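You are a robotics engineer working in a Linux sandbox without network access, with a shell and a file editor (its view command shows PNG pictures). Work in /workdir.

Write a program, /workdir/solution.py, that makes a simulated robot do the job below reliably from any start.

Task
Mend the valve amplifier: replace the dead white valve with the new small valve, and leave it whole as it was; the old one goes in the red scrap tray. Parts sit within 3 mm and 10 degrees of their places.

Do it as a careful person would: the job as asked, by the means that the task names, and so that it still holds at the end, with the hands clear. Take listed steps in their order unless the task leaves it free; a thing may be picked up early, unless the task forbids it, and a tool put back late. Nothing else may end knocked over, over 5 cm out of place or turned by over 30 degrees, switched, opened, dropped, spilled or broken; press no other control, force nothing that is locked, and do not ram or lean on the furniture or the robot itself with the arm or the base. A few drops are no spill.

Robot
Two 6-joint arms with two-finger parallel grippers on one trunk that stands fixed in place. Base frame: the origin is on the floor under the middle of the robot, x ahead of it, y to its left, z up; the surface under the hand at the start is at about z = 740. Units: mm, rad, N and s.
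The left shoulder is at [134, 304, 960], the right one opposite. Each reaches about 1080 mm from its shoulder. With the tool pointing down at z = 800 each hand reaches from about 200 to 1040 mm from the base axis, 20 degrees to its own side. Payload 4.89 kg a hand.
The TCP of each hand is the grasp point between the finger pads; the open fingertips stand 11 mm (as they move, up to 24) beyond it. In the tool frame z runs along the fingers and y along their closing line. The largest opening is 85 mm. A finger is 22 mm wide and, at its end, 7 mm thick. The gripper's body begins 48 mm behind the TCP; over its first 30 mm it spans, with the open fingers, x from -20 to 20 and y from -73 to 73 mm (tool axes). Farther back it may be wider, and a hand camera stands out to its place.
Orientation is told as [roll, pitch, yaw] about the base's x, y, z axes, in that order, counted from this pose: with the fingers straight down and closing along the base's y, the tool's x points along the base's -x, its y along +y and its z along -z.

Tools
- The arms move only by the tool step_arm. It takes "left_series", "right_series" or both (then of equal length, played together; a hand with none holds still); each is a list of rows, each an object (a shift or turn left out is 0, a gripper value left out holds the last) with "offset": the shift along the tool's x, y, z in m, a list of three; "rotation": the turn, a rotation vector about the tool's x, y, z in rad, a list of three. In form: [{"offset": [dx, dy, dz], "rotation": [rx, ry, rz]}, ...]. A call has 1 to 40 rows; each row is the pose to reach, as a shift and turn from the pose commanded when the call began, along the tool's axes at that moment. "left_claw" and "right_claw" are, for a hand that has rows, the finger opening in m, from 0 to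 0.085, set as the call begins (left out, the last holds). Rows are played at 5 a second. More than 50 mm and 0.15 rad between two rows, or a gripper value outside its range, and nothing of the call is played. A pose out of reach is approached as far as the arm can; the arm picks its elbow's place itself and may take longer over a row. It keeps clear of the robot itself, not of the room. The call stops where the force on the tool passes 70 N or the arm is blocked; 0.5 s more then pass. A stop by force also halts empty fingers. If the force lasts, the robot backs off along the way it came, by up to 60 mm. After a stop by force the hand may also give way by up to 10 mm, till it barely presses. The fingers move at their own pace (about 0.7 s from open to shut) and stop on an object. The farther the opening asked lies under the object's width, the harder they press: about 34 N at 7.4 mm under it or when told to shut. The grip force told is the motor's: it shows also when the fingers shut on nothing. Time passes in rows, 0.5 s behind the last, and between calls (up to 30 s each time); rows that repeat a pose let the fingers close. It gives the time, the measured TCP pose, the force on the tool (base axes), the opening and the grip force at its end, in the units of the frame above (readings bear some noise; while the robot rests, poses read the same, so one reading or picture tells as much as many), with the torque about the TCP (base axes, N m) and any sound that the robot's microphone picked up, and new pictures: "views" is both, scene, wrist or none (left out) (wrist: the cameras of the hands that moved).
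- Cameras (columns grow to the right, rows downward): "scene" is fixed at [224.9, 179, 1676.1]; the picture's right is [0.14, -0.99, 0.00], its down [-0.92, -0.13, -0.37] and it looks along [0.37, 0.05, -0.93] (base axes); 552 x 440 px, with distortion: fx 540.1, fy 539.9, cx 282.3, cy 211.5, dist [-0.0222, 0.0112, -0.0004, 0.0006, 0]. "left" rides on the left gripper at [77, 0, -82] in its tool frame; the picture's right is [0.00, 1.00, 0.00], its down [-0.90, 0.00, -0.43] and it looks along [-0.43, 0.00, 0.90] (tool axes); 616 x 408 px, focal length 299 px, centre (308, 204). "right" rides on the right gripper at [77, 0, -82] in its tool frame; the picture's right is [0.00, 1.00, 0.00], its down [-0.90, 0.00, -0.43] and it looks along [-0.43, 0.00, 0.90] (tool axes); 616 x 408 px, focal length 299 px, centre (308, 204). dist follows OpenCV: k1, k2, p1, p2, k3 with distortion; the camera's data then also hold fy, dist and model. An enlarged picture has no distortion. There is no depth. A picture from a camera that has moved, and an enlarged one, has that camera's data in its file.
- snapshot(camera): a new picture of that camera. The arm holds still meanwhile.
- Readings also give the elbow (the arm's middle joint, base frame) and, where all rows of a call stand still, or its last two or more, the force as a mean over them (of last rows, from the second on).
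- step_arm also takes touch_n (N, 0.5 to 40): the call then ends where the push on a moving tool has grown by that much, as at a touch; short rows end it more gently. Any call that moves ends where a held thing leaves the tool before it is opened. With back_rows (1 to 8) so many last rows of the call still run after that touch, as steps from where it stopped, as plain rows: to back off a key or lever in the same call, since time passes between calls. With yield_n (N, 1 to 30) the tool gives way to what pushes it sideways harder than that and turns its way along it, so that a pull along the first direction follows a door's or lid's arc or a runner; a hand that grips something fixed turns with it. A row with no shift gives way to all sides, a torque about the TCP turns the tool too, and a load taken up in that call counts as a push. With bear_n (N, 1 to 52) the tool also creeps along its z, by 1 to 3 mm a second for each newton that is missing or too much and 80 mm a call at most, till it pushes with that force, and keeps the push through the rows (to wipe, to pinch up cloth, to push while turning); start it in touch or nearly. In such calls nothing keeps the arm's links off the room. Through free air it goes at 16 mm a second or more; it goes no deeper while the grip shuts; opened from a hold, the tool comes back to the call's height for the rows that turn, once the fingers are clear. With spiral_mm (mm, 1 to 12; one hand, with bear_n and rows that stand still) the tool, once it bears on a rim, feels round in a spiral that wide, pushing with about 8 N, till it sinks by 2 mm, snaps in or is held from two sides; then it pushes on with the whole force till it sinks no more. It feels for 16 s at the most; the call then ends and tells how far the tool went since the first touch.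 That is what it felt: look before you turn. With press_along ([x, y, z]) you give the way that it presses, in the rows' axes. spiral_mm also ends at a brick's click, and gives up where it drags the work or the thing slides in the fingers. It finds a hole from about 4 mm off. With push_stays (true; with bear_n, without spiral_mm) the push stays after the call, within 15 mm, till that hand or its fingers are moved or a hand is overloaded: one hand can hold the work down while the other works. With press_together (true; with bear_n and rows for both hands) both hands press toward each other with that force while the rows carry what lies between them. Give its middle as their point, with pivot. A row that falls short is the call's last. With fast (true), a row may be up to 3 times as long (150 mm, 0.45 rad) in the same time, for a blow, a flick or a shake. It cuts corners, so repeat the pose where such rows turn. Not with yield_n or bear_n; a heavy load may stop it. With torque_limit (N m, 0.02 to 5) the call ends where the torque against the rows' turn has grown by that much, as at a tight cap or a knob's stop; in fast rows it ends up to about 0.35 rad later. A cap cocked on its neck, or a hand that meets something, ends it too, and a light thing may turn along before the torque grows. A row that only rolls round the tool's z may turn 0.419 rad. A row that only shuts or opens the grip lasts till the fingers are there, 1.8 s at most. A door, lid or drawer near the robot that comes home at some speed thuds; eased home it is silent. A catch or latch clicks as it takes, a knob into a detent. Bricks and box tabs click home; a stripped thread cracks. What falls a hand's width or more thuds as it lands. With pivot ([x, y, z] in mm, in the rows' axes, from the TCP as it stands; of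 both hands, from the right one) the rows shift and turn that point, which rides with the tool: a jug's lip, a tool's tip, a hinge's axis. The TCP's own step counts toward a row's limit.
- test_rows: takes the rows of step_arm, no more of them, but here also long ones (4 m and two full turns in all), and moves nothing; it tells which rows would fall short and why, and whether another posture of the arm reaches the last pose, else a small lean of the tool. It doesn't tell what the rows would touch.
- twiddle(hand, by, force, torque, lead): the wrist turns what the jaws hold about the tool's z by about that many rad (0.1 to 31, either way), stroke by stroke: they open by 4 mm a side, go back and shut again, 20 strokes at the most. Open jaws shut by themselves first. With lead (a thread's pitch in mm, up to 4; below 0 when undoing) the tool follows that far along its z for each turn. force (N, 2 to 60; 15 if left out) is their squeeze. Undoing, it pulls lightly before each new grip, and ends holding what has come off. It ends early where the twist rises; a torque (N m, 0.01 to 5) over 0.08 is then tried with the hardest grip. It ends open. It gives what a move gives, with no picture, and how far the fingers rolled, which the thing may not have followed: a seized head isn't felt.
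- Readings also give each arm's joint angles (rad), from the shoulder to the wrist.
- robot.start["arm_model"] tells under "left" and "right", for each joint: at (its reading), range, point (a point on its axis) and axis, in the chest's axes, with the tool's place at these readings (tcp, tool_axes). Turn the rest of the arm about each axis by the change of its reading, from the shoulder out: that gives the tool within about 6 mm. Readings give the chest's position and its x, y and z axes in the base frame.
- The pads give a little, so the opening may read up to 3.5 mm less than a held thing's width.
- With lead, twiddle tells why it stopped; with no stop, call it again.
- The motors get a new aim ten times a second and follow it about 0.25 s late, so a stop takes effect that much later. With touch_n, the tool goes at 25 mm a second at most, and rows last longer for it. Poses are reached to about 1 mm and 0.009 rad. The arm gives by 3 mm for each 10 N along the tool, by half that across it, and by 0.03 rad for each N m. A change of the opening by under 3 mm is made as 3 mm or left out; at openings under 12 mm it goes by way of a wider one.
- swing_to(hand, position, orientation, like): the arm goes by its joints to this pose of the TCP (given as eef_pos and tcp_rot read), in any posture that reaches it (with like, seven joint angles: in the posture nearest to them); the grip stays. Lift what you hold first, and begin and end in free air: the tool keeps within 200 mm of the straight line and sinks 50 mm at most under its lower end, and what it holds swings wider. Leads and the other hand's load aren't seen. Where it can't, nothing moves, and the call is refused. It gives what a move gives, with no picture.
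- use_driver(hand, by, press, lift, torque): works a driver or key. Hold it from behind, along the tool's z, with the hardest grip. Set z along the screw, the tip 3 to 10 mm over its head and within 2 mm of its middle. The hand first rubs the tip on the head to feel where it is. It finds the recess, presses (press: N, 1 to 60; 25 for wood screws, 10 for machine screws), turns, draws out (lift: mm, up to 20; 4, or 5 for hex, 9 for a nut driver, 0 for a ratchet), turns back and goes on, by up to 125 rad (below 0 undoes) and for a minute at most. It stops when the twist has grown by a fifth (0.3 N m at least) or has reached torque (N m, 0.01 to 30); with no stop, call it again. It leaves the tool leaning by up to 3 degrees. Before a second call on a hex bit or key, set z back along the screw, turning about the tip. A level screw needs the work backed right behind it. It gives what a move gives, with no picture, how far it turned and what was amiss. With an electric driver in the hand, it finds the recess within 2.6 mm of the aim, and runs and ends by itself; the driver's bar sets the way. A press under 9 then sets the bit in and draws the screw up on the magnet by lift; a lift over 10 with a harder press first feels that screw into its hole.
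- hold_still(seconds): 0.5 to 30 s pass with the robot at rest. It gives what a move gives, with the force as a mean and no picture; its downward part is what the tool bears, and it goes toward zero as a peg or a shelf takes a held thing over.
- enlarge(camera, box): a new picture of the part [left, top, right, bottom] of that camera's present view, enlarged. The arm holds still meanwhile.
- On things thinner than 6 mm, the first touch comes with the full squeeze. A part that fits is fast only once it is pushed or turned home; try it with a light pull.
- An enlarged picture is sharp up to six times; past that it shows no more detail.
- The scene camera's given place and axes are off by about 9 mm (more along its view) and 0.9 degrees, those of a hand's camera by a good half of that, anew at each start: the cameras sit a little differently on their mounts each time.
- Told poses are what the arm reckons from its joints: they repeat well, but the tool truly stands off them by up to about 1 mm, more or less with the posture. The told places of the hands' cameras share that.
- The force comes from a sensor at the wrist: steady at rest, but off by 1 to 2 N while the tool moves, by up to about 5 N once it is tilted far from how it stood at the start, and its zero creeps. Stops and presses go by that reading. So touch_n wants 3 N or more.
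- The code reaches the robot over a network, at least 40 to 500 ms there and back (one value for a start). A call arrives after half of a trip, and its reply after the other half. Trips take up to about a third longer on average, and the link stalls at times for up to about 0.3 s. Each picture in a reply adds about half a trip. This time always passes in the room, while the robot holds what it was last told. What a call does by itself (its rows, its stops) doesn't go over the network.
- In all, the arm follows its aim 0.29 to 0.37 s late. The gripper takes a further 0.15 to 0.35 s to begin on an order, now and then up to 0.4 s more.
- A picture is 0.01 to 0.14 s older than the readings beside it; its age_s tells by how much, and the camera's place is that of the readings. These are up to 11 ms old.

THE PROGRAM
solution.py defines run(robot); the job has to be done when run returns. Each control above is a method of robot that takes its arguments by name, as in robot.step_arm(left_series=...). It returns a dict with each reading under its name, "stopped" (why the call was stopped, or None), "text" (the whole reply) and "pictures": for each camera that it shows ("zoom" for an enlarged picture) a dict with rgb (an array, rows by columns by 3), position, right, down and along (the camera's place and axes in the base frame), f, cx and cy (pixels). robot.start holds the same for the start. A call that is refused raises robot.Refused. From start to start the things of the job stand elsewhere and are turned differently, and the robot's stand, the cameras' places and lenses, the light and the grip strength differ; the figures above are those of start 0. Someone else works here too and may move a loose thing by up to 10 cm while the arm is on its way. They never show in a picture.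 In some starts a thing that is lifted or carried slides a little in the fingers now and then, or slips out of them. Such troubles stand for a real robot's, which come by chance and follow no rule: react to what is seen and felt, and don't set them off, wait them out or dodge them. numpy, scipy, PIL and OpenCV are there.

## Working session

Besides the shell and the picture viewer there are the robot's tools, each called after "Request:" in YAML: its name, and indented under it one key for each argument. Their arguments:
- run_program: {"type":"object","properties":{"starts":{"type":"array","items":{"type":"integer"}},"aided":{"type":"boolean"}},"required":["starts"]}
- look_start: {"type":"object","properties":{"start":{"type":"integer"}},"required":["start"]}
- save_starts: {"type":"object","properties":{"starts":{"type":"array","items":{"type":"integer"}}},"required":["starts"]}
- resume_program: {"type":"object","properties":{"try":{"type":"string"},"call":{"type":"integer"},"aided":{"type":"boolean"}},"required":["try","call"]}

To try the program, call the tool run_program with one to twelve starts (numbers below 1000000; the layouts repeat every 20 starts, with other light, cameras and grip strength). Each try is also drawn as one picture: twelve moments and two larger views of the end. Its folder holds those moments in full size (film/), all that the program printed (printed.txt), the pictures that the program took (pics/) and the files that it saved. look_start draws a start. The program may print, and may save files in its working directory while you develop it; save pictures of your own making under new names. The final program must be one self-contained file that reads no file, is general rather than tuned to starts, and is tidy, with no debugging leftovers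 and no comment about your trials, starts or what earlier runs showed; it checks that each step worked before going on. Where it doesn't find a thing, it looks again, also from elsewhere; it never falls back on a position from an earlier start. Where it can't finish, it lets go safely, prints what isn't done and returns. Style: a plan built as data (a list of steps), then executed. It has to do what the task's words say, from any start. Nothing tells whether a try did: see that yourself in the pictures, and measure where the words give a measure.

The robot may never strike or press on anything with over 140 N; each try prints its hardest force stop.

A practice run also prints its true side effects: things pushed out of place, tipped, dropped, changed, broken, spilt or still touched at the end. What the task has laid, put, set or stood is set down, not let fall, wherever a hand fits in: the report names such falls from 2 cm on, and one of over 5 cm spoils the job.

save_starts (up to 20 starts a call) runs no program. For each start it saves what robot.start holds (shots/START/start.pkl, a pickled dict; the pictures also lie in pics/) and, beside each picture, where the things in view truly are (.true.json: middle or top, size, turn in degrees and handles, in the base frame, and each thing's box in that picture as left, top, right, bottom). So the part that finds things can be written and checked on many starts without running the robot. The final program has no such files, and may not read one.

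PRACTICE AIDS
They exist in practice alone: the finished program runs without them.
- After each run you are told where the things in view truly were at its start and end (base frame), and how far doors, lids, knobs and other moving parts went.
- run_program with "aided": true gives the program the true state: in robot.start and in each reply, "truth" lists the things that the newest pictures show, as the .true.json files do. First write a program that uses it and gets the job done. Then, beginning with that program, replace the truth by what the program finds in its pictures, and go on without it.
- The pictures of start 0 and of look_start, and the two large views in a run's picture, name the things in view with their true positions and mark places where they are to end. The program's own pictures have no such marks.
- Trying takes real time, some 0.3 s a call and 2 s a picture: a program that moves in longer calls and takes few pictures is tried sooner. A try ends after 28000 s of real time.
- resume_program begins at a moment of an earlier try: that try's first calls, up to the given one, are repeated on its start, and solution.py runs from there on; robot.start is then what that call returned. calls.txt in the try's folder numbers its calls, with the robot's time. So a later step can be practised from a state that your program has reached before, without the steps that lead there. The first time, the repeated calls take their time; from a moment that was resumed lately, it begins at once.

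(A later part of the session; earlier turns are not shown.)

```bash
cd /workdir && ls dev runs | head -80 && cat dev/p1_motion.py
```

```text
dev:
build.sh
collect.py
data.py
errs.pkl
hook.py
kin.py
layouts.py
lg
lib0.py
load.py
mont.py
ortho.py
p1_motion.py
p2_vision.py
p3_job.py
shots.py
show.py

runs:
002_start0
003_start0
004_start0
005_start0
006_start0
007_start1
007_start10
007_start11
007_start12
007_start2
007_start3
007_start4
007_start5
007_start6
007_start7
007_start8
007_start9
008_start0
009_start0
009_start1
010_start10
010_start2
010_start3
010_start4
010_start5
010_start6
010_start7
010_start8
010_start9
011_start11
011_start12
011_start13
011_start14
011_start15
011_start16
011_start17
011_start18
011_start19
012_start0
013_start0
014_start0
"""Replace the dead valve of a valve amplifier with the left hand.

The can comes off and is stood on the bench, the dead valve is laid in the tray, the new one is
stood in its wooden block, taken again from above with its stripe toward the hand camera and
pushed home, and the can goes back on. Lengths are in mm, poses are 4 x 4 matrices in the base
frame. A part's own frame has its origin at its foot and z along its axis.
"""
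import contextlib
import copy
import itertools
import math
from collections import namedtuple
from dataclasses import dataclass

import cv2
import numpy as np
from scipy.spatial.transform import Rotation

TABLE = 740.0
DECK = TABLE + 55.0
SOCKET_TOP = DECK + 15.0
BLOCK_TOP = TABLE + 22.0
TRAY_FLOOR = TABLE + 4.0
TRAY_RIM = TABLE + 32.0
SPIGOT = 14.0
PAD_TIP = 22.0
FULLY_OPEN = 85.0

# A drum is a round piece of a part whose outline shows as a step in one of a picture's maps.
Drum = namedtuple("Drum", "radius lip low high is_top channel step")
# Radius is where the fingers hold, girth what it lies on; stations are places for a side grip.
# Seat is the height of its foot over the deck when it is home.
Kind = namedtuple("Kind", "length radius girth seat stations drum")
VALVE = Kind(86.0, 14.5, 16.0, 1.0, (54.0, 61.0, 68.0), Drum(16.0, 0.0, 14.5, 36.5, False, 0, 0.3))
CAN = Kind(92.0, 20.0, 20.5, 0.0, (55.0, 70.0, 40.0), Drum(19.85, 0.6, 0.0, 91.7, True, 1, 0.35))

# The amplifier about its small socket, x away from the front: centre, half sizes, rounding.
CHASSIS = [((38, 55, DECK - 28), (85, 170, 28), 0)]
FITTINGS = [
    ((-54, 30, DECK - 28), (8, 125, 11), 0),
    ((0, 0, DECK + 7), (15, 15, 6), 2),
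    ((80, 45, DECK + 30), (38, 36, 30), 0),
    ((82, 165, DECK + 36), (41, 43, 36), 0),
    ((87, -85, DECK + 20), (0, 0, 22), 18),
    ((0, 117, DECK + 45), (0, 0, 43), 19),
    ((0, 177, DECK + 45), (0, 0, 43), 19),
]
TRAY_WALLS = [((0, 0, 2), (65, 45, 2), 0)] + [box for side in (-1, 1) for box in (
    ((side * 63.5, 0, 16), (1.5, 45, 16), 0), ((0, side * 43.5, 16), (65, 1.5, 16), 0))]
TRUNK = [((-20, 0, 420), (170, 520, 420), 0), ((60, 420, 900), (0, 0, 70), 80)]

X, Y, Z = np.eye(3)


class Trouble(Exception):
    """A step did not work out; it may be tried again."""


class NoRoom(Trouble):
    """None of the poses that would do is in reach and clear."""


# ---------------------------------------------------------------------------------- geometry

def unit(v):
    return v / np.linalg.norm(v, axis=-1, keepdims=True)


def rigid(position=(0, 0, 0), turn=(0, 0, 0)):
    pose = np.eye(4)
    pose[:3, :3] = cv2.Rodrigues(np.array(turn, float))[0]
    pose[:3, 3] = position
    return pose


def spin(angle):
    return rigid(turn=Z * angle)


def frame(position, z, x):
    z = unit(np.asarray(z, float))
    x = unit(x - z * (z @ x))
    pose = rigid(position)
    pose[:3, :3] = np.column_stack([x, np.cross(z, x), z])
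    return pose


def moved(pose, shift):
    return rigid(shift) @ pose


def place(pose, points):
    return np.asarray(points, float) @ pose[:3, :3].T + pose[:3, 3]


def inverse(pose):
    return np.linalg.inv(pose)


def turn_of(pose):
    return Rotation.from_matrix(pose[:3, :3]).as_rotvec()


def heading(angle):
    return np.array([math.cos(angle), math.sin(angle), 0.0])


def bearing(v):
    return math.atan2(v[1], v[0])


def wrap(angle):
    return (angle + math.pi) % math.tau - math.pi


def degrees(*angles):
    return [math.radians(a) for a in angles]


def circle(count):
    return np.arange(count) * math.tau / count


def lying(kind, x, y, yaw, floor=TABLE):
    """A part on its side with its middle over (x, y), its top toward yaw and its x axis up."""
    return frame(np.array([x, y, floor + kind.girth]) - heading(yaw) * kind.length / 2, heading(yaw), Z)


def attitude(yaw, pitch=0.0, roll=0.0):
    """The tool's turn, counted from fingers down and camera toward the robot."""
    return spin(yaw) @ rigid(turn=Y * pitch) @ rigid(turn=X * roll) @ rigid(turn=Y * math.pi)


def middle(kind, pose):
    return place(pose, Z * kind.length / 2)


def between(start, end, stride, swing, long_way=False):
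    """Poses on a straight line from start to end, with the twist about the tool's z kept apart."""
    z0, z1 = start[:3, 2], end[:3, 2]
    axis = np.cross(z0, z1)
    tilt = axis / max(np.linalg.norm(axis), 1e-9) * math.atan2(np.linalg.norm(axis), z0 @ z1)
    rest = inverse(rigid(turn=tilt) @ start) @ end
    twist = bearing(rest[:3, 0])
    if long_way:
        twist -= math.copysign(math.tau, twist)
    shift = end[:3, 3] - start[:3, 3]
    count = math.ceil(max(np.linalg.norm(shift) / stride, math.hypot(np.linalg.norm(tilt), twist) / swing, 1))
    poses = []
    for part in np.arange(1, count + 1) / count:
        pose = rigid(turn=tilt * part) @ start @ spin(twist * part)
        pose[:3, 3] = start[:3, 3] + shift * part
        poses.append(pose)
    return poses


# ------------------------------------------------------------------------------------- the arm

class Linkage:
    """One arm's kinematics, from the model that the robot tells."""

    JOINTS = [0, 1, 3, 4, 5, 6]

    def __init__(self, start, side):
        model, chest = start["arm_model"][side], np.array(start["chest position"])
        self.home = np.array(model["at"])[self.JOINTS]
        self.low, self.high = (np.array(model["range"])[self.JOINTS] + [0.08, -0.08]).T
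        self.low[2], self.low[4], self.high[4] = 0.4, 0.45, 2.5
        self.points = np.array(model["point"])[self.JOINTS] + chest
        self.axes = unit(np.array(model["axis"])[self.JOINTS])
        self.tool = frame(model["tcp"] + chest, model["tool_axes"][2], np.array(model["tool_axes"][0]))

    def forward(self, angles):
        turn, shift, points, axes = np.eye(3), np.zeros(3), [], []
        for point, axis, angle in zip(self.points, self.axes, angles - self.home):
            points.append(turn @ point + shift)
            axes.append(turn @ axis)
            turn = turn @ cv2.Rodrigues(axis * angle)[0]
            shift = points[-1] - turn @ point
        chain = rigid(shift)
        chain[:3, :3] = turn
        return chain @ self.tool, np.array(points), np.array(axes)

    def solve(self, pose, near=None):
        """Joint angles for a pose: next to the angles given, else in the arm's usual posture."""
        angles = (self.home if near is None else near).copy()
        if near is None:
            angles[5] += bearing((inverse(self.tool) @ pose)[:3, 0]) * (self.axes[5] @ self.tool[:3, 2])
        for _ in range(25):
            reached, points, axes = self.forward(angles)
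            error = np.r_[(pose - reached)[:3, 3] / 300, cv2.Rodrigues(pose[:3, :3] @ reached[:3, :3].T)[0].ravel()]
            if np.linalg.norm(error) < 2e-3:
                if near is None:
                    angles[5] = wrap(angles[5])
                return angles if np.all((self.low < angles) & (angles < self.high)) else None
            slope = np.vstack([np.cross(axes, reached[:3, 3] - points).T / 300, axes.T])
            step = np.linalg.solve(slope.T @ slope + 1e-4 * np.eye(6), slope.T @ error)
            angles += step * min(1.0, 0.5 / np.abs(step).max())
        return None

    def balls(self, angles):
        """Forearm and wrist as spheres (x, y, z, radius), with room to spare."""
        _, (_, _, elbow, wrist, knuckle, hand), axes = self.forward(angles)
        outward = unit(wrist - knuckle)
        forearm = [np.r_[elbow + (wrist - elbow) * t, 72 - 20 * t] for t in np.linspace(0, 1, 7)]
        return np.array(forearm + [np.r_[p, 54] for p in (
            wrist + 20 * outward, (wrist + knuckle) / 2, knuckle - 10 * axes[4], (knuckle + hand) / 2, hand)])


def hand_balls(opening):
    """Fingers, gripper and camera as spheres in the tool frame; the first 16 are the pads."""
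    half, drawn = opening / 2, 11 * max(0.0, (opening - 35) / 50) ** 2
    pads = [(x, s * (half + y), z - drawn, r) for s in (-1, 1) for x, y, z, r in (
        (-7, 4, 18, 4), (7, 4, 18, 4), (-5, 5, 8, 6), (5, 5, 8, 6),
        (-5, 6, -2, 7), (5, 6, -2, 7), (-5, 6, -12, 7), (5, 6, -12, 7))]
    links = [(0, s * y, z, r) for s in (-1, 1) for y, z, r in (
        (half + 18, -32 - drawn, 15), (half + 5, -38 - drawn, 19), (half / 2 + 36, -56 - drawn, 17),
        (55, -80 - drawn, 19), (18, -72, 26))]
    body = [(0, 0, -115, 46), (0, 0, -150, 46), (0, 0, -190, 48), (-43, 0, -95, 26), (-43, 0, -118, 26),
            (82, 0, -102, 30), (55, 0, -120, 18)]
    return np.array(pads + links + body, float)


def finger_boxes(pose, opening):
    """What the fingers cover in a picture: the two pads, then the links."""
    balls = hand_balls(opening)
    pads = [(pose @ rigid((0, side * (opening / 2 + 4), balls[0, 2] - 16)), np.array([11, 4, 20]), 0)
            for side in (-1, 1)]
    return pads + ball_boxes(pose, balls[16:26])


def ball_boxes(pose, balls):
    return [(pose @ rigid(ball[:3]), np.zeros(3), ball[3]) for ball in balls]


def part_balls(kind, pose):
    along = np.linspace(10, kind.length - 10, 5)
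    return np.column_stack([place(pose, np.outer(along, Z)), np.full(5, kind.girth)])


class Arm:
    """Plays poses on one arm and keeps its latest readings."""

    def __init__(self, robot, side):
        self.robot, self.side, self.reading = robot, side, robot.start
        self.linkage = Linkage(robot.start, side)
        self.aim = self.pose
        self.heard = ""

    @property
    def pose(self):
        pose = rigid(self.reading[self.side + "_eef_pos"])
        pose[:3, :3] = Rotation.from_euler("xyz", self.reading[self.side + "_tcp_rot"]).as_matrix() * [-1, 1, -1]
        return pose

    @property
    def angles(self):
        return np.array(self.reading[self.side + "_joint angles"])[Linkage.JOINTS]

    @property
    def opening(self):
        return self.reading[self.side + "_opening"]

    def play(self, poses, claw=None, **options):
        """Go through the poses. Returns why the robot stopped early, or None."""
        for first in range(0, len(poses), 40):
            chunk, back = poses[first:first + 40], inverse(self.aim)
            rows = [{"offset": ((back @ p)[:3, 3] / 1000).tolist(), "rotation": turn_of(back @ p).tolist()}
                    for p in chunk]
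            order = {self.side + "_series": rows}
            if claw is not None:
                order[self.side + "_claw"] = claw / 1000
            self.reading = self.robot.step_arm(**order, **options)
            self.heard += " " + str(self.reading.get("heard", ""))
            gap = inverse(chunk[-1]) @ self.pose
            if self.reading["stopped"] or "bear_n" in options or np.linalg.norm(gap[:3, 3]) > 4:
                self.aim = self.pose
            else:
                self.aim = chunk[-1] @ rigid(gap[:3, 3] * 0.4, turn_of(gap) * 0.4)
            if self.reading["stopped"]:
                return self.reading["stopped"]
        return None

    def line(self, goal, stride=25.0, swing=0.1, rest=0, **options):
        return self.play(between(self.aim, goal, stride, swing) + [goal] * rest, **options)

    def fingers(self, opening):
        self.play([self.aim] * 3, claw=opening)


# ------------------------------------------------------------------------------------ the room

class Room:
    """What is known to stand about, as named groups of rounded boxes."""

    def __init__(self):
        self.groups = {}
        self.put("table", np.eye(4), [((1000, 0, TABLE - 50), (2000, 2000, 50), 0)])
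        self.put("trunk", np.eye(4), TRUNK)

    def put(self, name, pose, boxes):
        self.groups[name] = [(pose @ rigid(centre), np.array(half, float), rounding)
                             for centre, half, rounding in boxes]

    def put_part(self, name, kind, pose):
        self.put(name, pose, [((0, 0, kind.length / 2), (0, 0, kind.length / 2 - 12), kind.girth)])

    def forget(self, name):
        self.groups.pop(name, None)

    def boxes(self, ignore=()):
        return [box for name, group in self.groups.items() if name not in ignore for box in group]

    def clearance(self, balls, ignore=()):
        poses, halves, roundings = (np.array(column) for column in zip(*self.boxes(ignore)))
        local = np.einsum("nbi,bij->nbj", balls[:, None, :3] - poses[:, :3, 3], poses[:, :3, :3])
        beyond = np.abs(local) - halves
        distance = np.linalg.norm(np.maximum(beyond, 0), axis=2) + np.minimum(beyond.max(axis=2), 0)
        return float((distance - roundings - balls[:, 3:]).min())


Option = namedtuple("Option", "cost poses note", defaults=[None])


class Pilot:
    """Chooses poses and ways for the working arm that keep clear of the room."""

    def __init__(self, arm, room):
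        self.arm, self.room = arm, room
        self.load = np.zeros((0, 4))
        self.crossings = []

    def clearance(self, pose, angles, opening, ignore=(), loaded=False):
        hand = np.vstack([hand_balls(opening), self.load]) if loaded else hand_balls(opening)
        hand[:, :3] = place(pose, hand[:, :3])
        links = self.arm.linkage.balls(angles)
        folded = np.linalg.norm(hand[:, None, :3] - links[:8, :3], axis=2) - hand[:, 3:] - links[:8, 3]
        low = self.room.clearance(hand[:16], ignore)
        rest = self.room.clearance(np.vstack([hand[16:], links]), ignore)
        spare = self.room.clearance(np.vstack([hand, links]), (*ignore, "table"))
        return min(low, rest, folded.min()), spare

    def choose(self, options, opening, ignore=(), sequel=None, wanted=15.0):
        """The best option whose poses are all in reach and clear, or None. Sequel adds to its cost."""
        best, least = None, math.inf
        for option in sorted(options, key=lambda o: o.cost):
            if option.cost >= least:
                break
            angles, room_left = None, wanted
            for pose in option.poses:
                angles = self.arm.linkage.solve(pose, angles)
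                hard, spare = (-1, 0) if angles is None else self.clearance(pose, angles, opening, ignore)
                if hard < 0:
                    break
                room_left = min(room_left, spare)
            else:
                cost = option.cost + 2 * (1 - room_left / wanted) + 0.1 * np.abs(angles - self.arm.angles).max()
                if sequel and cost < least:
                    cost += sequel(option.note)
                if cost < least:
                    best, least = option, cost
        return best and best._replace(cost=least)

    def ways(self, start, goal):
        """Lists of corners to go by, the short and low ones first."""
        def over(pose, height, where=None):
            return moved(pose, np.r_[(pose[:2, 3] if where is None else where), height] - pose[:3, 3])

        def effort(corners):
            points = np.array([c[:3, 3] for c in [start] + corners])
            return np.linalg.norm(np.diff(points, axis=0), axis=1).sum() + 3 * bool(len(self.load)) * points[:, 2].max()

        ways = [[goal]]
        for rise in (0, 25, 55, 90, 140, 200):
            height = max(start[2, 3], goal[2, 3]) + rise
            ways.append([over(start, height), over(goal, height), goal])
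            for spot in self.crossings:
                ways.append([over(start, height), over(start, height, spot), over(goal, height, spot),
                             over(goal, height), goal])
                ways += [[over(start, height), over(turned, height, spot), over(goal, height), goal]
                         for turned in (start, goal)]
        return sorted(ways, key=effort)

    def route(self, goal, opening, ignore=(), margin=6.0):
        start, first, last = self.arm.aim, self.arm.angles, self.arm.linkage.solve(goal)
        if last is None:
            return None
        ends = [(pose[:3, 3], self.clearance(pose, angles, opening, ignore, True)[0] - 1)
                for pose, angles in ((start, first), (goal, last))]
        stride, swing = (30.0, 0.12) if len(self.load) else (42.0, 0.14)

        def trace(poses, angles):
            for pose in poses:
                angles = self.arm.linkage.solve(pose, angles)
                needed = min([margin] + [gap + 0.1 * np.linalg.norm(pose[:3, 3] - at) for at, gap in ends])
                if angles is None or self.clearance(pose, angles, opening, ignore, True)[0] < needed:
                    return None
            return angles

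        for corners in self.ways(start, goal):
            poses, angles = [start], first
            for corner in corners:
                if np.allclose(corner, poses[-1], atol=1e-3):
                    continue
                turning = not np.allclose(corner[:3, :3], poses[-1][:3, :3], atol=0.02)
                for long_way in (False, True)[:1 + turning]:
                    leg = between(poses[-1], corner, stride, swing, long_way)
                    reached = trace(leg, angles)
                    if reached is not None:
                        poses, angles = poses + leg + [corner], reached
                        break
                else:
                    break
            else:
                return poses[1:] or [goal]
        return None

    def reach(self, options, claw=None, ignore=(), opening=None, sequel=None):
        """Go to the first pose of the best option that there is a way to, and return that option."""
        options = list(options)
        for _ in range(5):
            best = self.choose(options, opening or claw or self.arm.opening, ignore, sequel)
            if best is None:
                break
            poses = self.route(best.poses[0], max(self.arm.opening, claw or 0))
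            if poses is not None:
                self.follow(poses, claw)
                return best
            options = [option for option in options if option.poses is not best.poses]
        raise NoRoom("the arm has no room there")

    def follow(self, poses, claw=None):
        stopped = self.arm.play(poses + poses[-1:], claw)
        if stopped or np.linalg.norm((self.arm.pose - poses[-1])[:3, 3]) > 5:
            raise Trouble("the arm did not get there: %s" % (stopped or "it fell short"))


# --------------------------------------------------------------------------------------- grips

def grip_on(station, depth, lean, flipped=False):
    """The tool in a part's frame, coming from its +x side and leaning over its top by lean.

    The tool's axis meets the part's at station, depth beyond the TCP. The camera is on the
    side of the part's foot unless flipped.
    """
    z = -X * math.cos(lean) - Z * math.sin(lean)
    x = X * math.sin(lean) - Z * math.cos(lean)
    return frame(Z * station - z * depth, z, -x if flipped else x)


def side_grips(kind, leans, rolls=(0.0,)):
    """Grips on a lying part that keep the fingertips just off the ground, each with its cost."""
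    for lean, roll, station, flipped in itertools.product(leans, rolls, kind.stations, (False, True)):
        corner = 11 * abs(math.sin(lean)) * math.cos(roll) + (kind.radius + 12) * abs(math.sin(roll))
        depth = PAD_TIP - (kind.girth - 3 - corner) / (math.cos(lean) * math.cos(roll))
        if depth < 19:
            cost = abs(lean - leans[0]) + 3 * abs(roll) + abs(station - kind.stations[0]) / 20 + 0.2 * flipped
            yield cost, spin(roll) @ grip_on(station, max(depth, 4.0), lean, flipped)


def top_grip(kind):
    return grip_on(kind.length - 24, 0.0, math.pi / 2)


def squared(grip):
    """The grip as it is once the pads have centred the part and lined it up between them."""
    part = inverse(grip)
    axis = unit(part[:3, 2] * [1, 0, 1])
    station = -part[:3, 3] @ part[:3, 2]
    return inverse(frame(place(part, Z * station) * [1, 0, 1] - axis * station, axis, part[:3, 0]))


def backed(pose, distance):
    return pose @ rigid(-Z * distance)
```

```bash
cd /workdir && cat dev/p2_vision.py
```

```text
# ------------------------------------------------------------------------------------ pictures

Look = namedtuple("Look", "shade warm red grain")
Match = namedtuple("Match", "points pixels normals weights")
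Find = namedtuple("Find", "score pose")


class View:
    """A picture of the hand camera, as maps of shade, warmth, redness and grain."""

    def __init__(self, picture, mount_error, distance):
        self.told = frame(picture["position"], picture["along"], np.array(picture["right"]))
        self.mount_error = mount_error
        self.focal, self.centre = picture["f"], np.array([picture["cx"], picture["cy"]]) - 0.5
        self.scale = self.focal / distance
        self.rgb = picture["rgb"].astype(np.float32)
        self.sharp = self.maps(0.8)
        self.soft = self.maps(max(0.6, 0.7 * self.scale))

    def maps(self, blur):
        rgb = cv2.GaussianBlur(self.rgb, (0, 0), blur)
        floor = 0.1 * float(rgb.mean()) + 3
        light, shade = np.log(rgb + floor), np.log(rgb.mean(axis=2) + floor)
        slope = np.hypot(*np.gradient(shade)) * np.float32(self.scale)
        grain = cv2.GaussianBlur(slope, (0, 0), 1.5 * self.scale)
        return np.dstack([shade, light[..., 0] - light[..., 2], light[..., 0] - light[..., 1], grain])

    @property
    def pose(self):
        return self.told @ rigid(self.mount_error[:3], self.mount_error[3:])

    def project(self, points, pose=None):
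        local = place(inverse(self.pose if pose is None else pose), points)
        return self.centre + self.focal * local[..., :2] / np.maximum(local[..., 2:], 1.0)

    def without(self, boxes, margin=0.0):
        """This view with all that these rounded boxes cover blanked out."""
        blind = np.zeros(self.rgb.shape[:2], np.uint8)
        corners = np.array(list(itertools.product((-1, 1), repeat=3)))
        camera = self.pose
        for pose, half, rounding in boxes:
            points = place(pose, corners * half)
            halo = (rounding + margin) * np.array([camera[:3, :3] @ heading(a) for a in circle(10)])
            points = (points[:, None] + halo).reshape(-1, 3)
            points = points[(points - camera[:3, 3]) @ camera[:3, 2] > 10]
            if len(points) > 2:
                cv2.fillConvexPoly(blind, cv2.convexHull(self.project(points).astype(np.int32)), 1)
        view = copy.copy(self)
        view.sharp, view.soft = (np.where(blind[..., None], np.float32("nan"), m) for m in (self.sharp, self.soft))
        return view

    @staticmethod
    def read(maps, pixels):
        flat = pixels.reshape(-1, pixels.shape[-2], 2).astype(np.float32)
        values = cv2.remap(maps, flat, None, cv2.INTER_LINEAR, borderValue=[math.nan] * 4)
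        return values.reshape(*pixels.shape[:-1], maps.shape[2])

    def means(self, points):
        """The mean look of each row of points; NaN where too few of them are in sight."""
        values = self.read(self.soft, self.project(points))
        seen = np.isfinite(values[..., 0]).sum(axis=-1)
        total = np.nansum(values, axis=-2).T
        return Look(*np.where(seen >= min(5, 0.4 * points.shape[-2]), total / np.maximum(seen, 1), np.nan))


# A template has groups of probe points in a thing's frame, and a rule that turns their mean looks
# into clues which are about 1 each where the thing is. Laid gives the thing's pose at (x, y, yaw).
class Template(namedtuple("Template", "probes rule laid period least", defaults=[0.5])):
    @property
    def centre(self):
        return place(inverse(self.laid(0)), self.laid(0)[2, 3] * Z)

    @property
    def size(self):
        return max(np.linalg.norm(points - self.centre, axis=1).max() for points in self.probes.values())

    def yaw_of(self, pose):
        return bearing((pose @ inverse(self.laid(0)))[:3, 0])


def lattice(xs, ys, zs):
    return np.array(list(itertools.product(xs, ys, zs)), float)


def ring(radius, z, count=12):
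    return np.array([heading(a) * radius + Z * z for a in circle(count)])


def oblong(x, y, z):
    steps = np.linspace(-0.75, 0.75, 5)
    return np.vstack([lattice([side], steps * y, [z]) for side in (-x, x)] +
                     [lattice(steps * x, [side], [z]) for side in (-y, y)])


def standing(floor):
    return lambda yaw: rigid(Z * floor, Z * yaw)


def scan(views, template, spots, yaws):
    """The best score of a template among the spots (x, y) and yaws, and where it was reached."""
    best, shifts = (-1.0, None, None), np.column_stack([spots, np.zeros(len(spots))])[:, None]
    for yaw in yaws:
        probes = {name: shifts + place(template.laid(yaw), points) for name, points in template.probes.items()}
        clues = np.tanh([template.rule(**{name: view.means(p) for name, p in probes.items()}) for view in views])
        seen = np.isfinite(clues).sum(axis=0)
        clues = np.where(seen > 0, np.nansum(clues, axis=0) / np.maximum(seen, 1), 0.2)
        scores = clues.mean(axis=0) + clues.min(axis=0).clip(max=0.2) - 0.2
        if scores.max() > best[0]:
            best = (float(scores.max()), spots[scores.argmax()], yaw)
    return best


def search(views, template, centre, reach, step=5.0, yaw=0.0, swing=math.pi):
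    """Scan the ground about centre coarsely, then ever more finely about the best place."""
    reach, turn, swing = np.broadcast_to(reach, 2), min(0.26, swing / 3), min(swing, template.period / 2)
    for _ in range(3):
        xs, ys = (np.arange(-r, r + step / 2, step) for r in reach)
        yaws = yaw + np.arange(-swing, swing + 1e-3, turn) if template.period else [yaw]
        score, centre, yaw = scan(views, template, lattice(xs, ys, [0])[:, :2] + centre[:2], yaws)
        reach, step, swing, turn = (step * 1.2,) * 2, step * 0.3, turn, turn / 3
    return Find(score, moved(template.laid(yaw), [*centre, 0]))


def standing_can(floor):
    def rule(rim, wall, mouth, around):
        return [(around.warm - rim.warm) / 0.6, (around.warm - wall.warm) / 0.5, -rim.warm / 0.7,
                (mouth.warm - rim.warm + 0.5) / 0.8]

    probes = {"rim": ring(17, CAN.length), "wall": np.vstack([ring(19, 15, 7), ring(19, 55, 7)]),
              "mouth": ring(4, CAN.length - 5, 4), "around": np.vstack([ring(27, CAN.length), ring(34, 0)])}
    return Template(probes, rule, standing(floor), 0.0, 0.6)


def lying_can(floor):
    def rule(body, left, right, front, back):
        return [(side.warm - body.warm) / 0.6 for side in (left, right, front, back)] + [-body.warm / 0.7]

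    along, across = np.linspace(8, 84, 6), (-14, 0, 14)
    probes = {"body": lattice([0], (-17, 0, 17), np.linspace(3, 89, 6)),
              "left": lattice([0], [25], along), "right": lattice([0], [-25], along),
              "front": lattice([0], across, [-7]), "back": lattice([0], across, [99])}
    return Template(probes, rule, lambda yaw: lying(CAN, 0, 0, yaw, floor), math.pi)


def lying_valve(floor):
    def rule(base, beside, pins, glass, dome, left, right, ends):
        return [(beside.shade - base.shade) / 0.35, (dome.shade - base.shade) / 0.6,
                (pins.grain - base.grain) / 0.06, (pins.grain + dome.grain - 2 * ends.grain) / 0.12,
                (glass.grain - left.grain) / 0.05, (glass.grain - right.grain) / 0.05,
                2 - 5 * (left.grain + right.grain + beside.grain + ends.grain) / (pins.grain + dome.grain + 1e-3) / 2]

    along = np.linspace(42, 80, 5)
    probes = {"base": lattice([0], (-12, -6, 6, 12), (18, 25, 32)), "beside": lattice([0], (-21, 21), (18, 25, 32)),
              "pins": lattice([0], (-7, 0, 7), (3, 9)), "glass": lattice([0], (-6, 0, 6), (40, 47, 58, 69)),
              "dome": lattice([0], (-7, 0, 7), (75, 81)), "ends": lattice([0], (-9, 0, 9), (-9, 95)),
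              "left": lattice([0], [21], along), "right": lattice([0], [-21], along)}
    return Template(probes, rule, lambda yaw: lying(VALVE, 0, 0, yaw, floor), math.tau, 0.75)


def block_rule(hole, collar, edge, corners, around):
    return [(collar.shade - hole.shade) / 1.2, (collar.red - around.red) / 0.25,
            (edge.red - around.red) / 0.25, (corners.red - around.red) / 0.25, collar.warm / 0.5]


def tray_rule(floor, **sides):
    return [floor.red / 0.7] + [(sides["rim%d" % i].red - sides["beyond%d" % i].red) / 0.9 for i in range(4)]


def leaflet_rule(foot, below, left, beyond_left, right, beyond_right):
    return [(foot.shade - below.shade) / 0.9, (left.shade - beyond_left.shade) / 0.9,
            (right.shade - beyond_right.shade) / 0.9]


def wall_rule(bench, wall, beyond):
    return [(bench.warm - wall.warm) / 0.3, (bench.warm - beyond.warm) / 0.3]


BLOCK = Template({"hole": ring(7, 20, 6), "collar": ring(14, 22), "edge": oblong(27, 27, 22),
                  "corners": lattice((-26, 26), (-26, 26), [22]), "around": oblong(35, 35, 22)},
                 block_rule, standing(TABLE), math.pi / 2)
TRAY = Template({"floor": lattice((-40, 0, 40), (-25, 0, 25), [4]),
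                 **{"rim%d" % i: side for i, side in enumerate(np.split(oblong(62, 42, 32), 4))},
                 **{"beyond%d" % i: side for i, side in enumerate(np.split(oblong(69, 49, 32), 4))}},
                tray_rule, standing(TABLE), math.pi)
LEAFLET = Template({"foot": lattice([0], np.linspace(-200, 200, 17), (4, 14)),
                    "below": lattice([0], np.linspace(-200, 200, 17), (-6, -20)),
                    **{name: lattice([0], ys, np.linspace(5, 80, 5)) for name, ys in (
                        ("left", (195, 205)), ("beyond_left", (216, 226)),
                        ("right", (-195, -205)), ("beyond_right", (-216, -226)))}},
                   leaflet_rule, lambda yaw: standing(TABLE)(yaw) @ rigid(turn=Y * 0.46), math.tau)
WALL = Template({name: lattice(np.linspace(-200, 150, 15), ys, [0]) for name, ys in (
    ("bench", (-12, -5)), ("wall", (5, 12)), ("beyond", (25, 40)))}, wall_rule, standing(TABLE), math.tau)


def outline(drum, eye):
    """Points of a drum's outline as seen from eye, and the outline's direction at each."""
    facing, half = bearing(eye), math.acos(min(1.0, drum.radius / math.hypot(*eye[:2])))
    heights = np.arange(drum.low + 2, drum.high - 1, 3.0)
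    marks = [(heading(facing + side * half) * drum.radius + Z * z, Z) for side in (-1, 1) for z in heights if half > 0]
    rims = [(drum.radius + drum.lip, drum.low, eye[2] < drum.low), (drum.radius, drum.high, drum.is_top and eye[2] > drum.high)]
    for radius, z, face_seen in rims if drum.is_top or eye[2] < drum.high + 20 else rims[:1]:
        marks += [(heading(facing + a) * radius + Z * z, heading(facing + a + math.pi / 2))
                  for a in circle(48) - math.pi if (abs(a) > half) == face_seen]
    return np.array(marks).transpose(1, 0, 2)


def match(view, drum, pose, reach):
    """Look for the drum's edges within reach of where they would be at this pose."""
    points, directions = outline(drum, place(inverse(pose), view.pose[:3, 3]))
    pixels = view.project(place(pose, points))
    normals = unit(view.project(place(pose, points + 0.1 * directions)) - pixels)[:, ::-1] * [1, -1]
    inside = view.project(place(pose, Z * (drum.low + drum.high) / 2))
    normals *= np.sign(np.sum(normals * (pixels - inside), axis=1, keepdims=True))
    gap = max(2, round(0.7 * view.scale))
    span = round(reach * view.scale) + gap + 1
    offsets = np.arange(-span, span + 1)
    tracks = pixels[:, None] + offsets[:, None] * normals[:, None]
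    values, colours = view.read(view.sharp, tracks)[..., drum.channel], view.read(view.rgb, tracks)
    rises = np.nan_to_num(values[:, 2 * gap:] - values[:, :-2 * gap])
    peaks = (rises * np.exp(-0.5 * (offsets[gap:-gap] / span) ** 2)).argmax(axis=1)
    crest = np.abs(offsets - offsets[peaks + gap, None]) <= gap + 1
    mass = np.linalg.norm(np.gradient(np.nan_to_num(colours), axis=1), axis=2) ** 3 * crest + 1e-12
    shifts = (mass * offsets).sum(axis=1) / mass.sum(axis=1)
    weights = np.clip(rises[np.arange(len(points)), peaks] / drum.step, 0, 1)
    keep = np.isfinite(values).all(axis=1)
    return Match(points[keep], (pixels + shifts[:, None] * normals)[keep], normals[keep], weights[keep])


def misfit(view, found, pose, camera=None):
    """How far, in mm, the edges that were found lie from the outline at this pose."""
    return np.sum((view.project(place(pose, found.points), camera) - found.pixels) * found.normals, axis=1) / view.scale


def agreement(view, found, pose):
    return float(np.sum(found.weights * (np.abs(misfit(view, found, pose)) < 0.7)) / max(len(found.weights), 30))


def settle(misfits, found, values, spread, tolerance):
    """Robust least squares. Each picture's edges count as eight readings that are good to 0.2 mm."""
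    trust = np.concatenate([f.weights ** 2 * 8 / max(len(f.weights), 20) / 0.2 ** 2 for f in found])
    for _ in range(5):
        now = misfits(values)
        slope = np.array([misfits(values + 1e-3 * step) - now for step in np.diag(spread)]) / 1e-3
        weights = trust / (1 + (now / tolerance) ** 2)
        values = values - spread * np.linalg.solve(slope * weights @ slope.T + np.eye(len(spread)),
                                                   slope @ (weights * now) + values / spread)
    return values


def align(view, drum, model, spread):
    """Fit the pose model(values) to the drum's edges; spread is how far each value may be from 0."""
    values = np.zeros(len(spread))
    for reach in (5.0, 2.5, 1.2, 1.2):
        found = match(view, drum, model(values), reach)
        values = settle(lambda v: misfit(view, found, model(v)), [found], values, np.array(spread), 0.3 * reach)
    return Find(agreement(view, found, model(values)), model(values))


def sliding(pose):
    return lambda values: moved(pose, values)


def calibrate(views, can):
    """Find how the camera sits on its mount, and the can's place, from several views of the can."""
    shifts = [(search([view], standing_can(DECK), can[:3, 3], 24, 3).pose - can)[:3, 3] for view in views]
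    poses = [align(view, CAN.drum, sliding(moved(can, shift)), (4, 4, 6)).pose for view, shift in zip(views, shifts)]
    values, spread = np.zeros(9), np.array([5, 5, 5, 0.012, 0.012, 0.012, 10, 10, 0.5])

    def misfits(guess):
        pose, mount = moved(can, guess[6:]), rigid(guess[:3], guess[3:6])
        return np.concatenate([misfit(view, f, pose, view.told @ mount) for view, f in zip(views, found)])

    for tolerance in (5.0, 0.6, 0.4):
        found = [match(view, CAN.drum, pose, 1.3) for view, pose in zip(views, poses)]
        values = settle(misfits, found, values, spread, tolerance)
        views[0].mount_error[:] = values[:6]
        poses = [moved(can, values[6:])] * len(views)
    return Find(float(np.median([agreement(view, f, poses[0]) for view, f in zip(views, found)])), poses[0])


def stripe(view, pose):
    """How plainly the valve's stripe shows, and the valve's pose with its x axis through the stripe."""
    facing = bearing(place(inverse(pose), view.pose[:3, 3]))
    angles = facing + np.radians(np.arange(-78, 78.1, 0.5))
    points = np.array([[heading(a) * VALVE.drum.radius + Z * z for z in (19, 22, 25, 28, 31)] for a in angles])
    shade = np.median(view.read(view.sharp, view.project(place(pose, points)))[..., 0], axis=1)
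    count, step = len(shade) - 40, np.nan_to_num
    at = {k: shade[20 + k:20 + k + count] for k in (-20, -18, -7, 7, 18, 20)}
    plain = step(np.minimum(at[-7] - np.maximum(at[-18], at[-20]), at[7] - np.maximum(at[18], at[20])))
    best = plain.argmax()
    mass = np.maximum(plain - 0.5 * plain[best], 0) * (np.abs(np.arange(count) - best) < 14) + 1e-12
    return Find(float(plain[best]), pose @ spin(float(mass @ angles[20:-20] / mass.sum())))


class Eyes:
    """Takes the hand camera to where it sees a place, and takes pictures."""

    def __init__(self, pilot):
        self.pilot, self.arm, self.room = pilot, pilot.arm, pilot.room
        picture = self.arm.robot.start["pictures"][self.arm.side]
        self.mount = inverse(self.arm.pose) @ frame(picture["position"], picture["along"], np.array(picture["right"]))
        self.size, self.focal = np.array(picture["rgb"].shape[1::-1]), picture["f"]
        self.error = np.zeros(6)

    def shoot(self, target, radius=math.inf, own=False):
        """A picture of the ball of this radius about target; own if that is the thing in the hand."""
        local = place(inverse(self.arm.pose @ self.mount @ rigid(self.error[:3], self.error[3:])), target)
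        depth = max(local[2], 30.0)
        half = self.size * np.clip(self.focal * radius / depth / self.size[1], 1 / 12, 1 / 2)
        centre = np.clip(self.size / 2 + self.focal * local[:2] / depth, half, self.size - half)
        box = [int(round(edge)) for edge in np.r_[centre - half, centre + half]]
        picture = self.arm.robot.enlarge(camera=self.arm.side, box=box)["pictures"]["zoom"]
        view, fingers = View(picture, self.error, depth), finger_boxes(self.arm.pose, self.arm.opening)
        return view.without(fingers[:2] if own else fingers + ball_boxes(self.arm.pose, self.pilot.load), 0 if own else 2)

    def visit(self, target, distance, yaw=0.0, pitch=0.35, aside=(0.0, 0.0)):
        """Bring target before the camera, aside from the middle of the picture by these slopes."""
        loaded, options = len(self.pilot.load) > 0, []
        asides = [(-0.55, -0.25), (0.55, -0.25)] if loaded else [aside]
        for turn, nod, roll, farther, slopes in itertools.product(
                (0, 0.5, -0.5, 1, -1, 2, -2), (0, -0.2, -0.4, -0.65), (0, 0.2, -0.2, 0.4), (1, 1.3), asides):
            tool = attitude(yaw + turn, pitch + nod, roll)
            camera = tool @ self.mount
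            ray = camera[:3, :3] @ unit(np.r_[slopes, 1.0])
            pose = moved(tool, target - farther * distance * ray - camera[:3, 3])
            options.append(Option(abs(turn) + 2 * (abs(nod) + abs(roll)) + 4 * (farther - 1), [pose], ray))

        def hidden(ray):
            sight = np.array([[*(target - ray * along), 0.0] for along in np.arange(70, distance, 20)])
            return 3.0 * (self.room.clearance(sight, ("unseen",)) < 12)

        self.pilot.reach(options, None if loaded else FULLY_OPEN, sequel=hidden)
```

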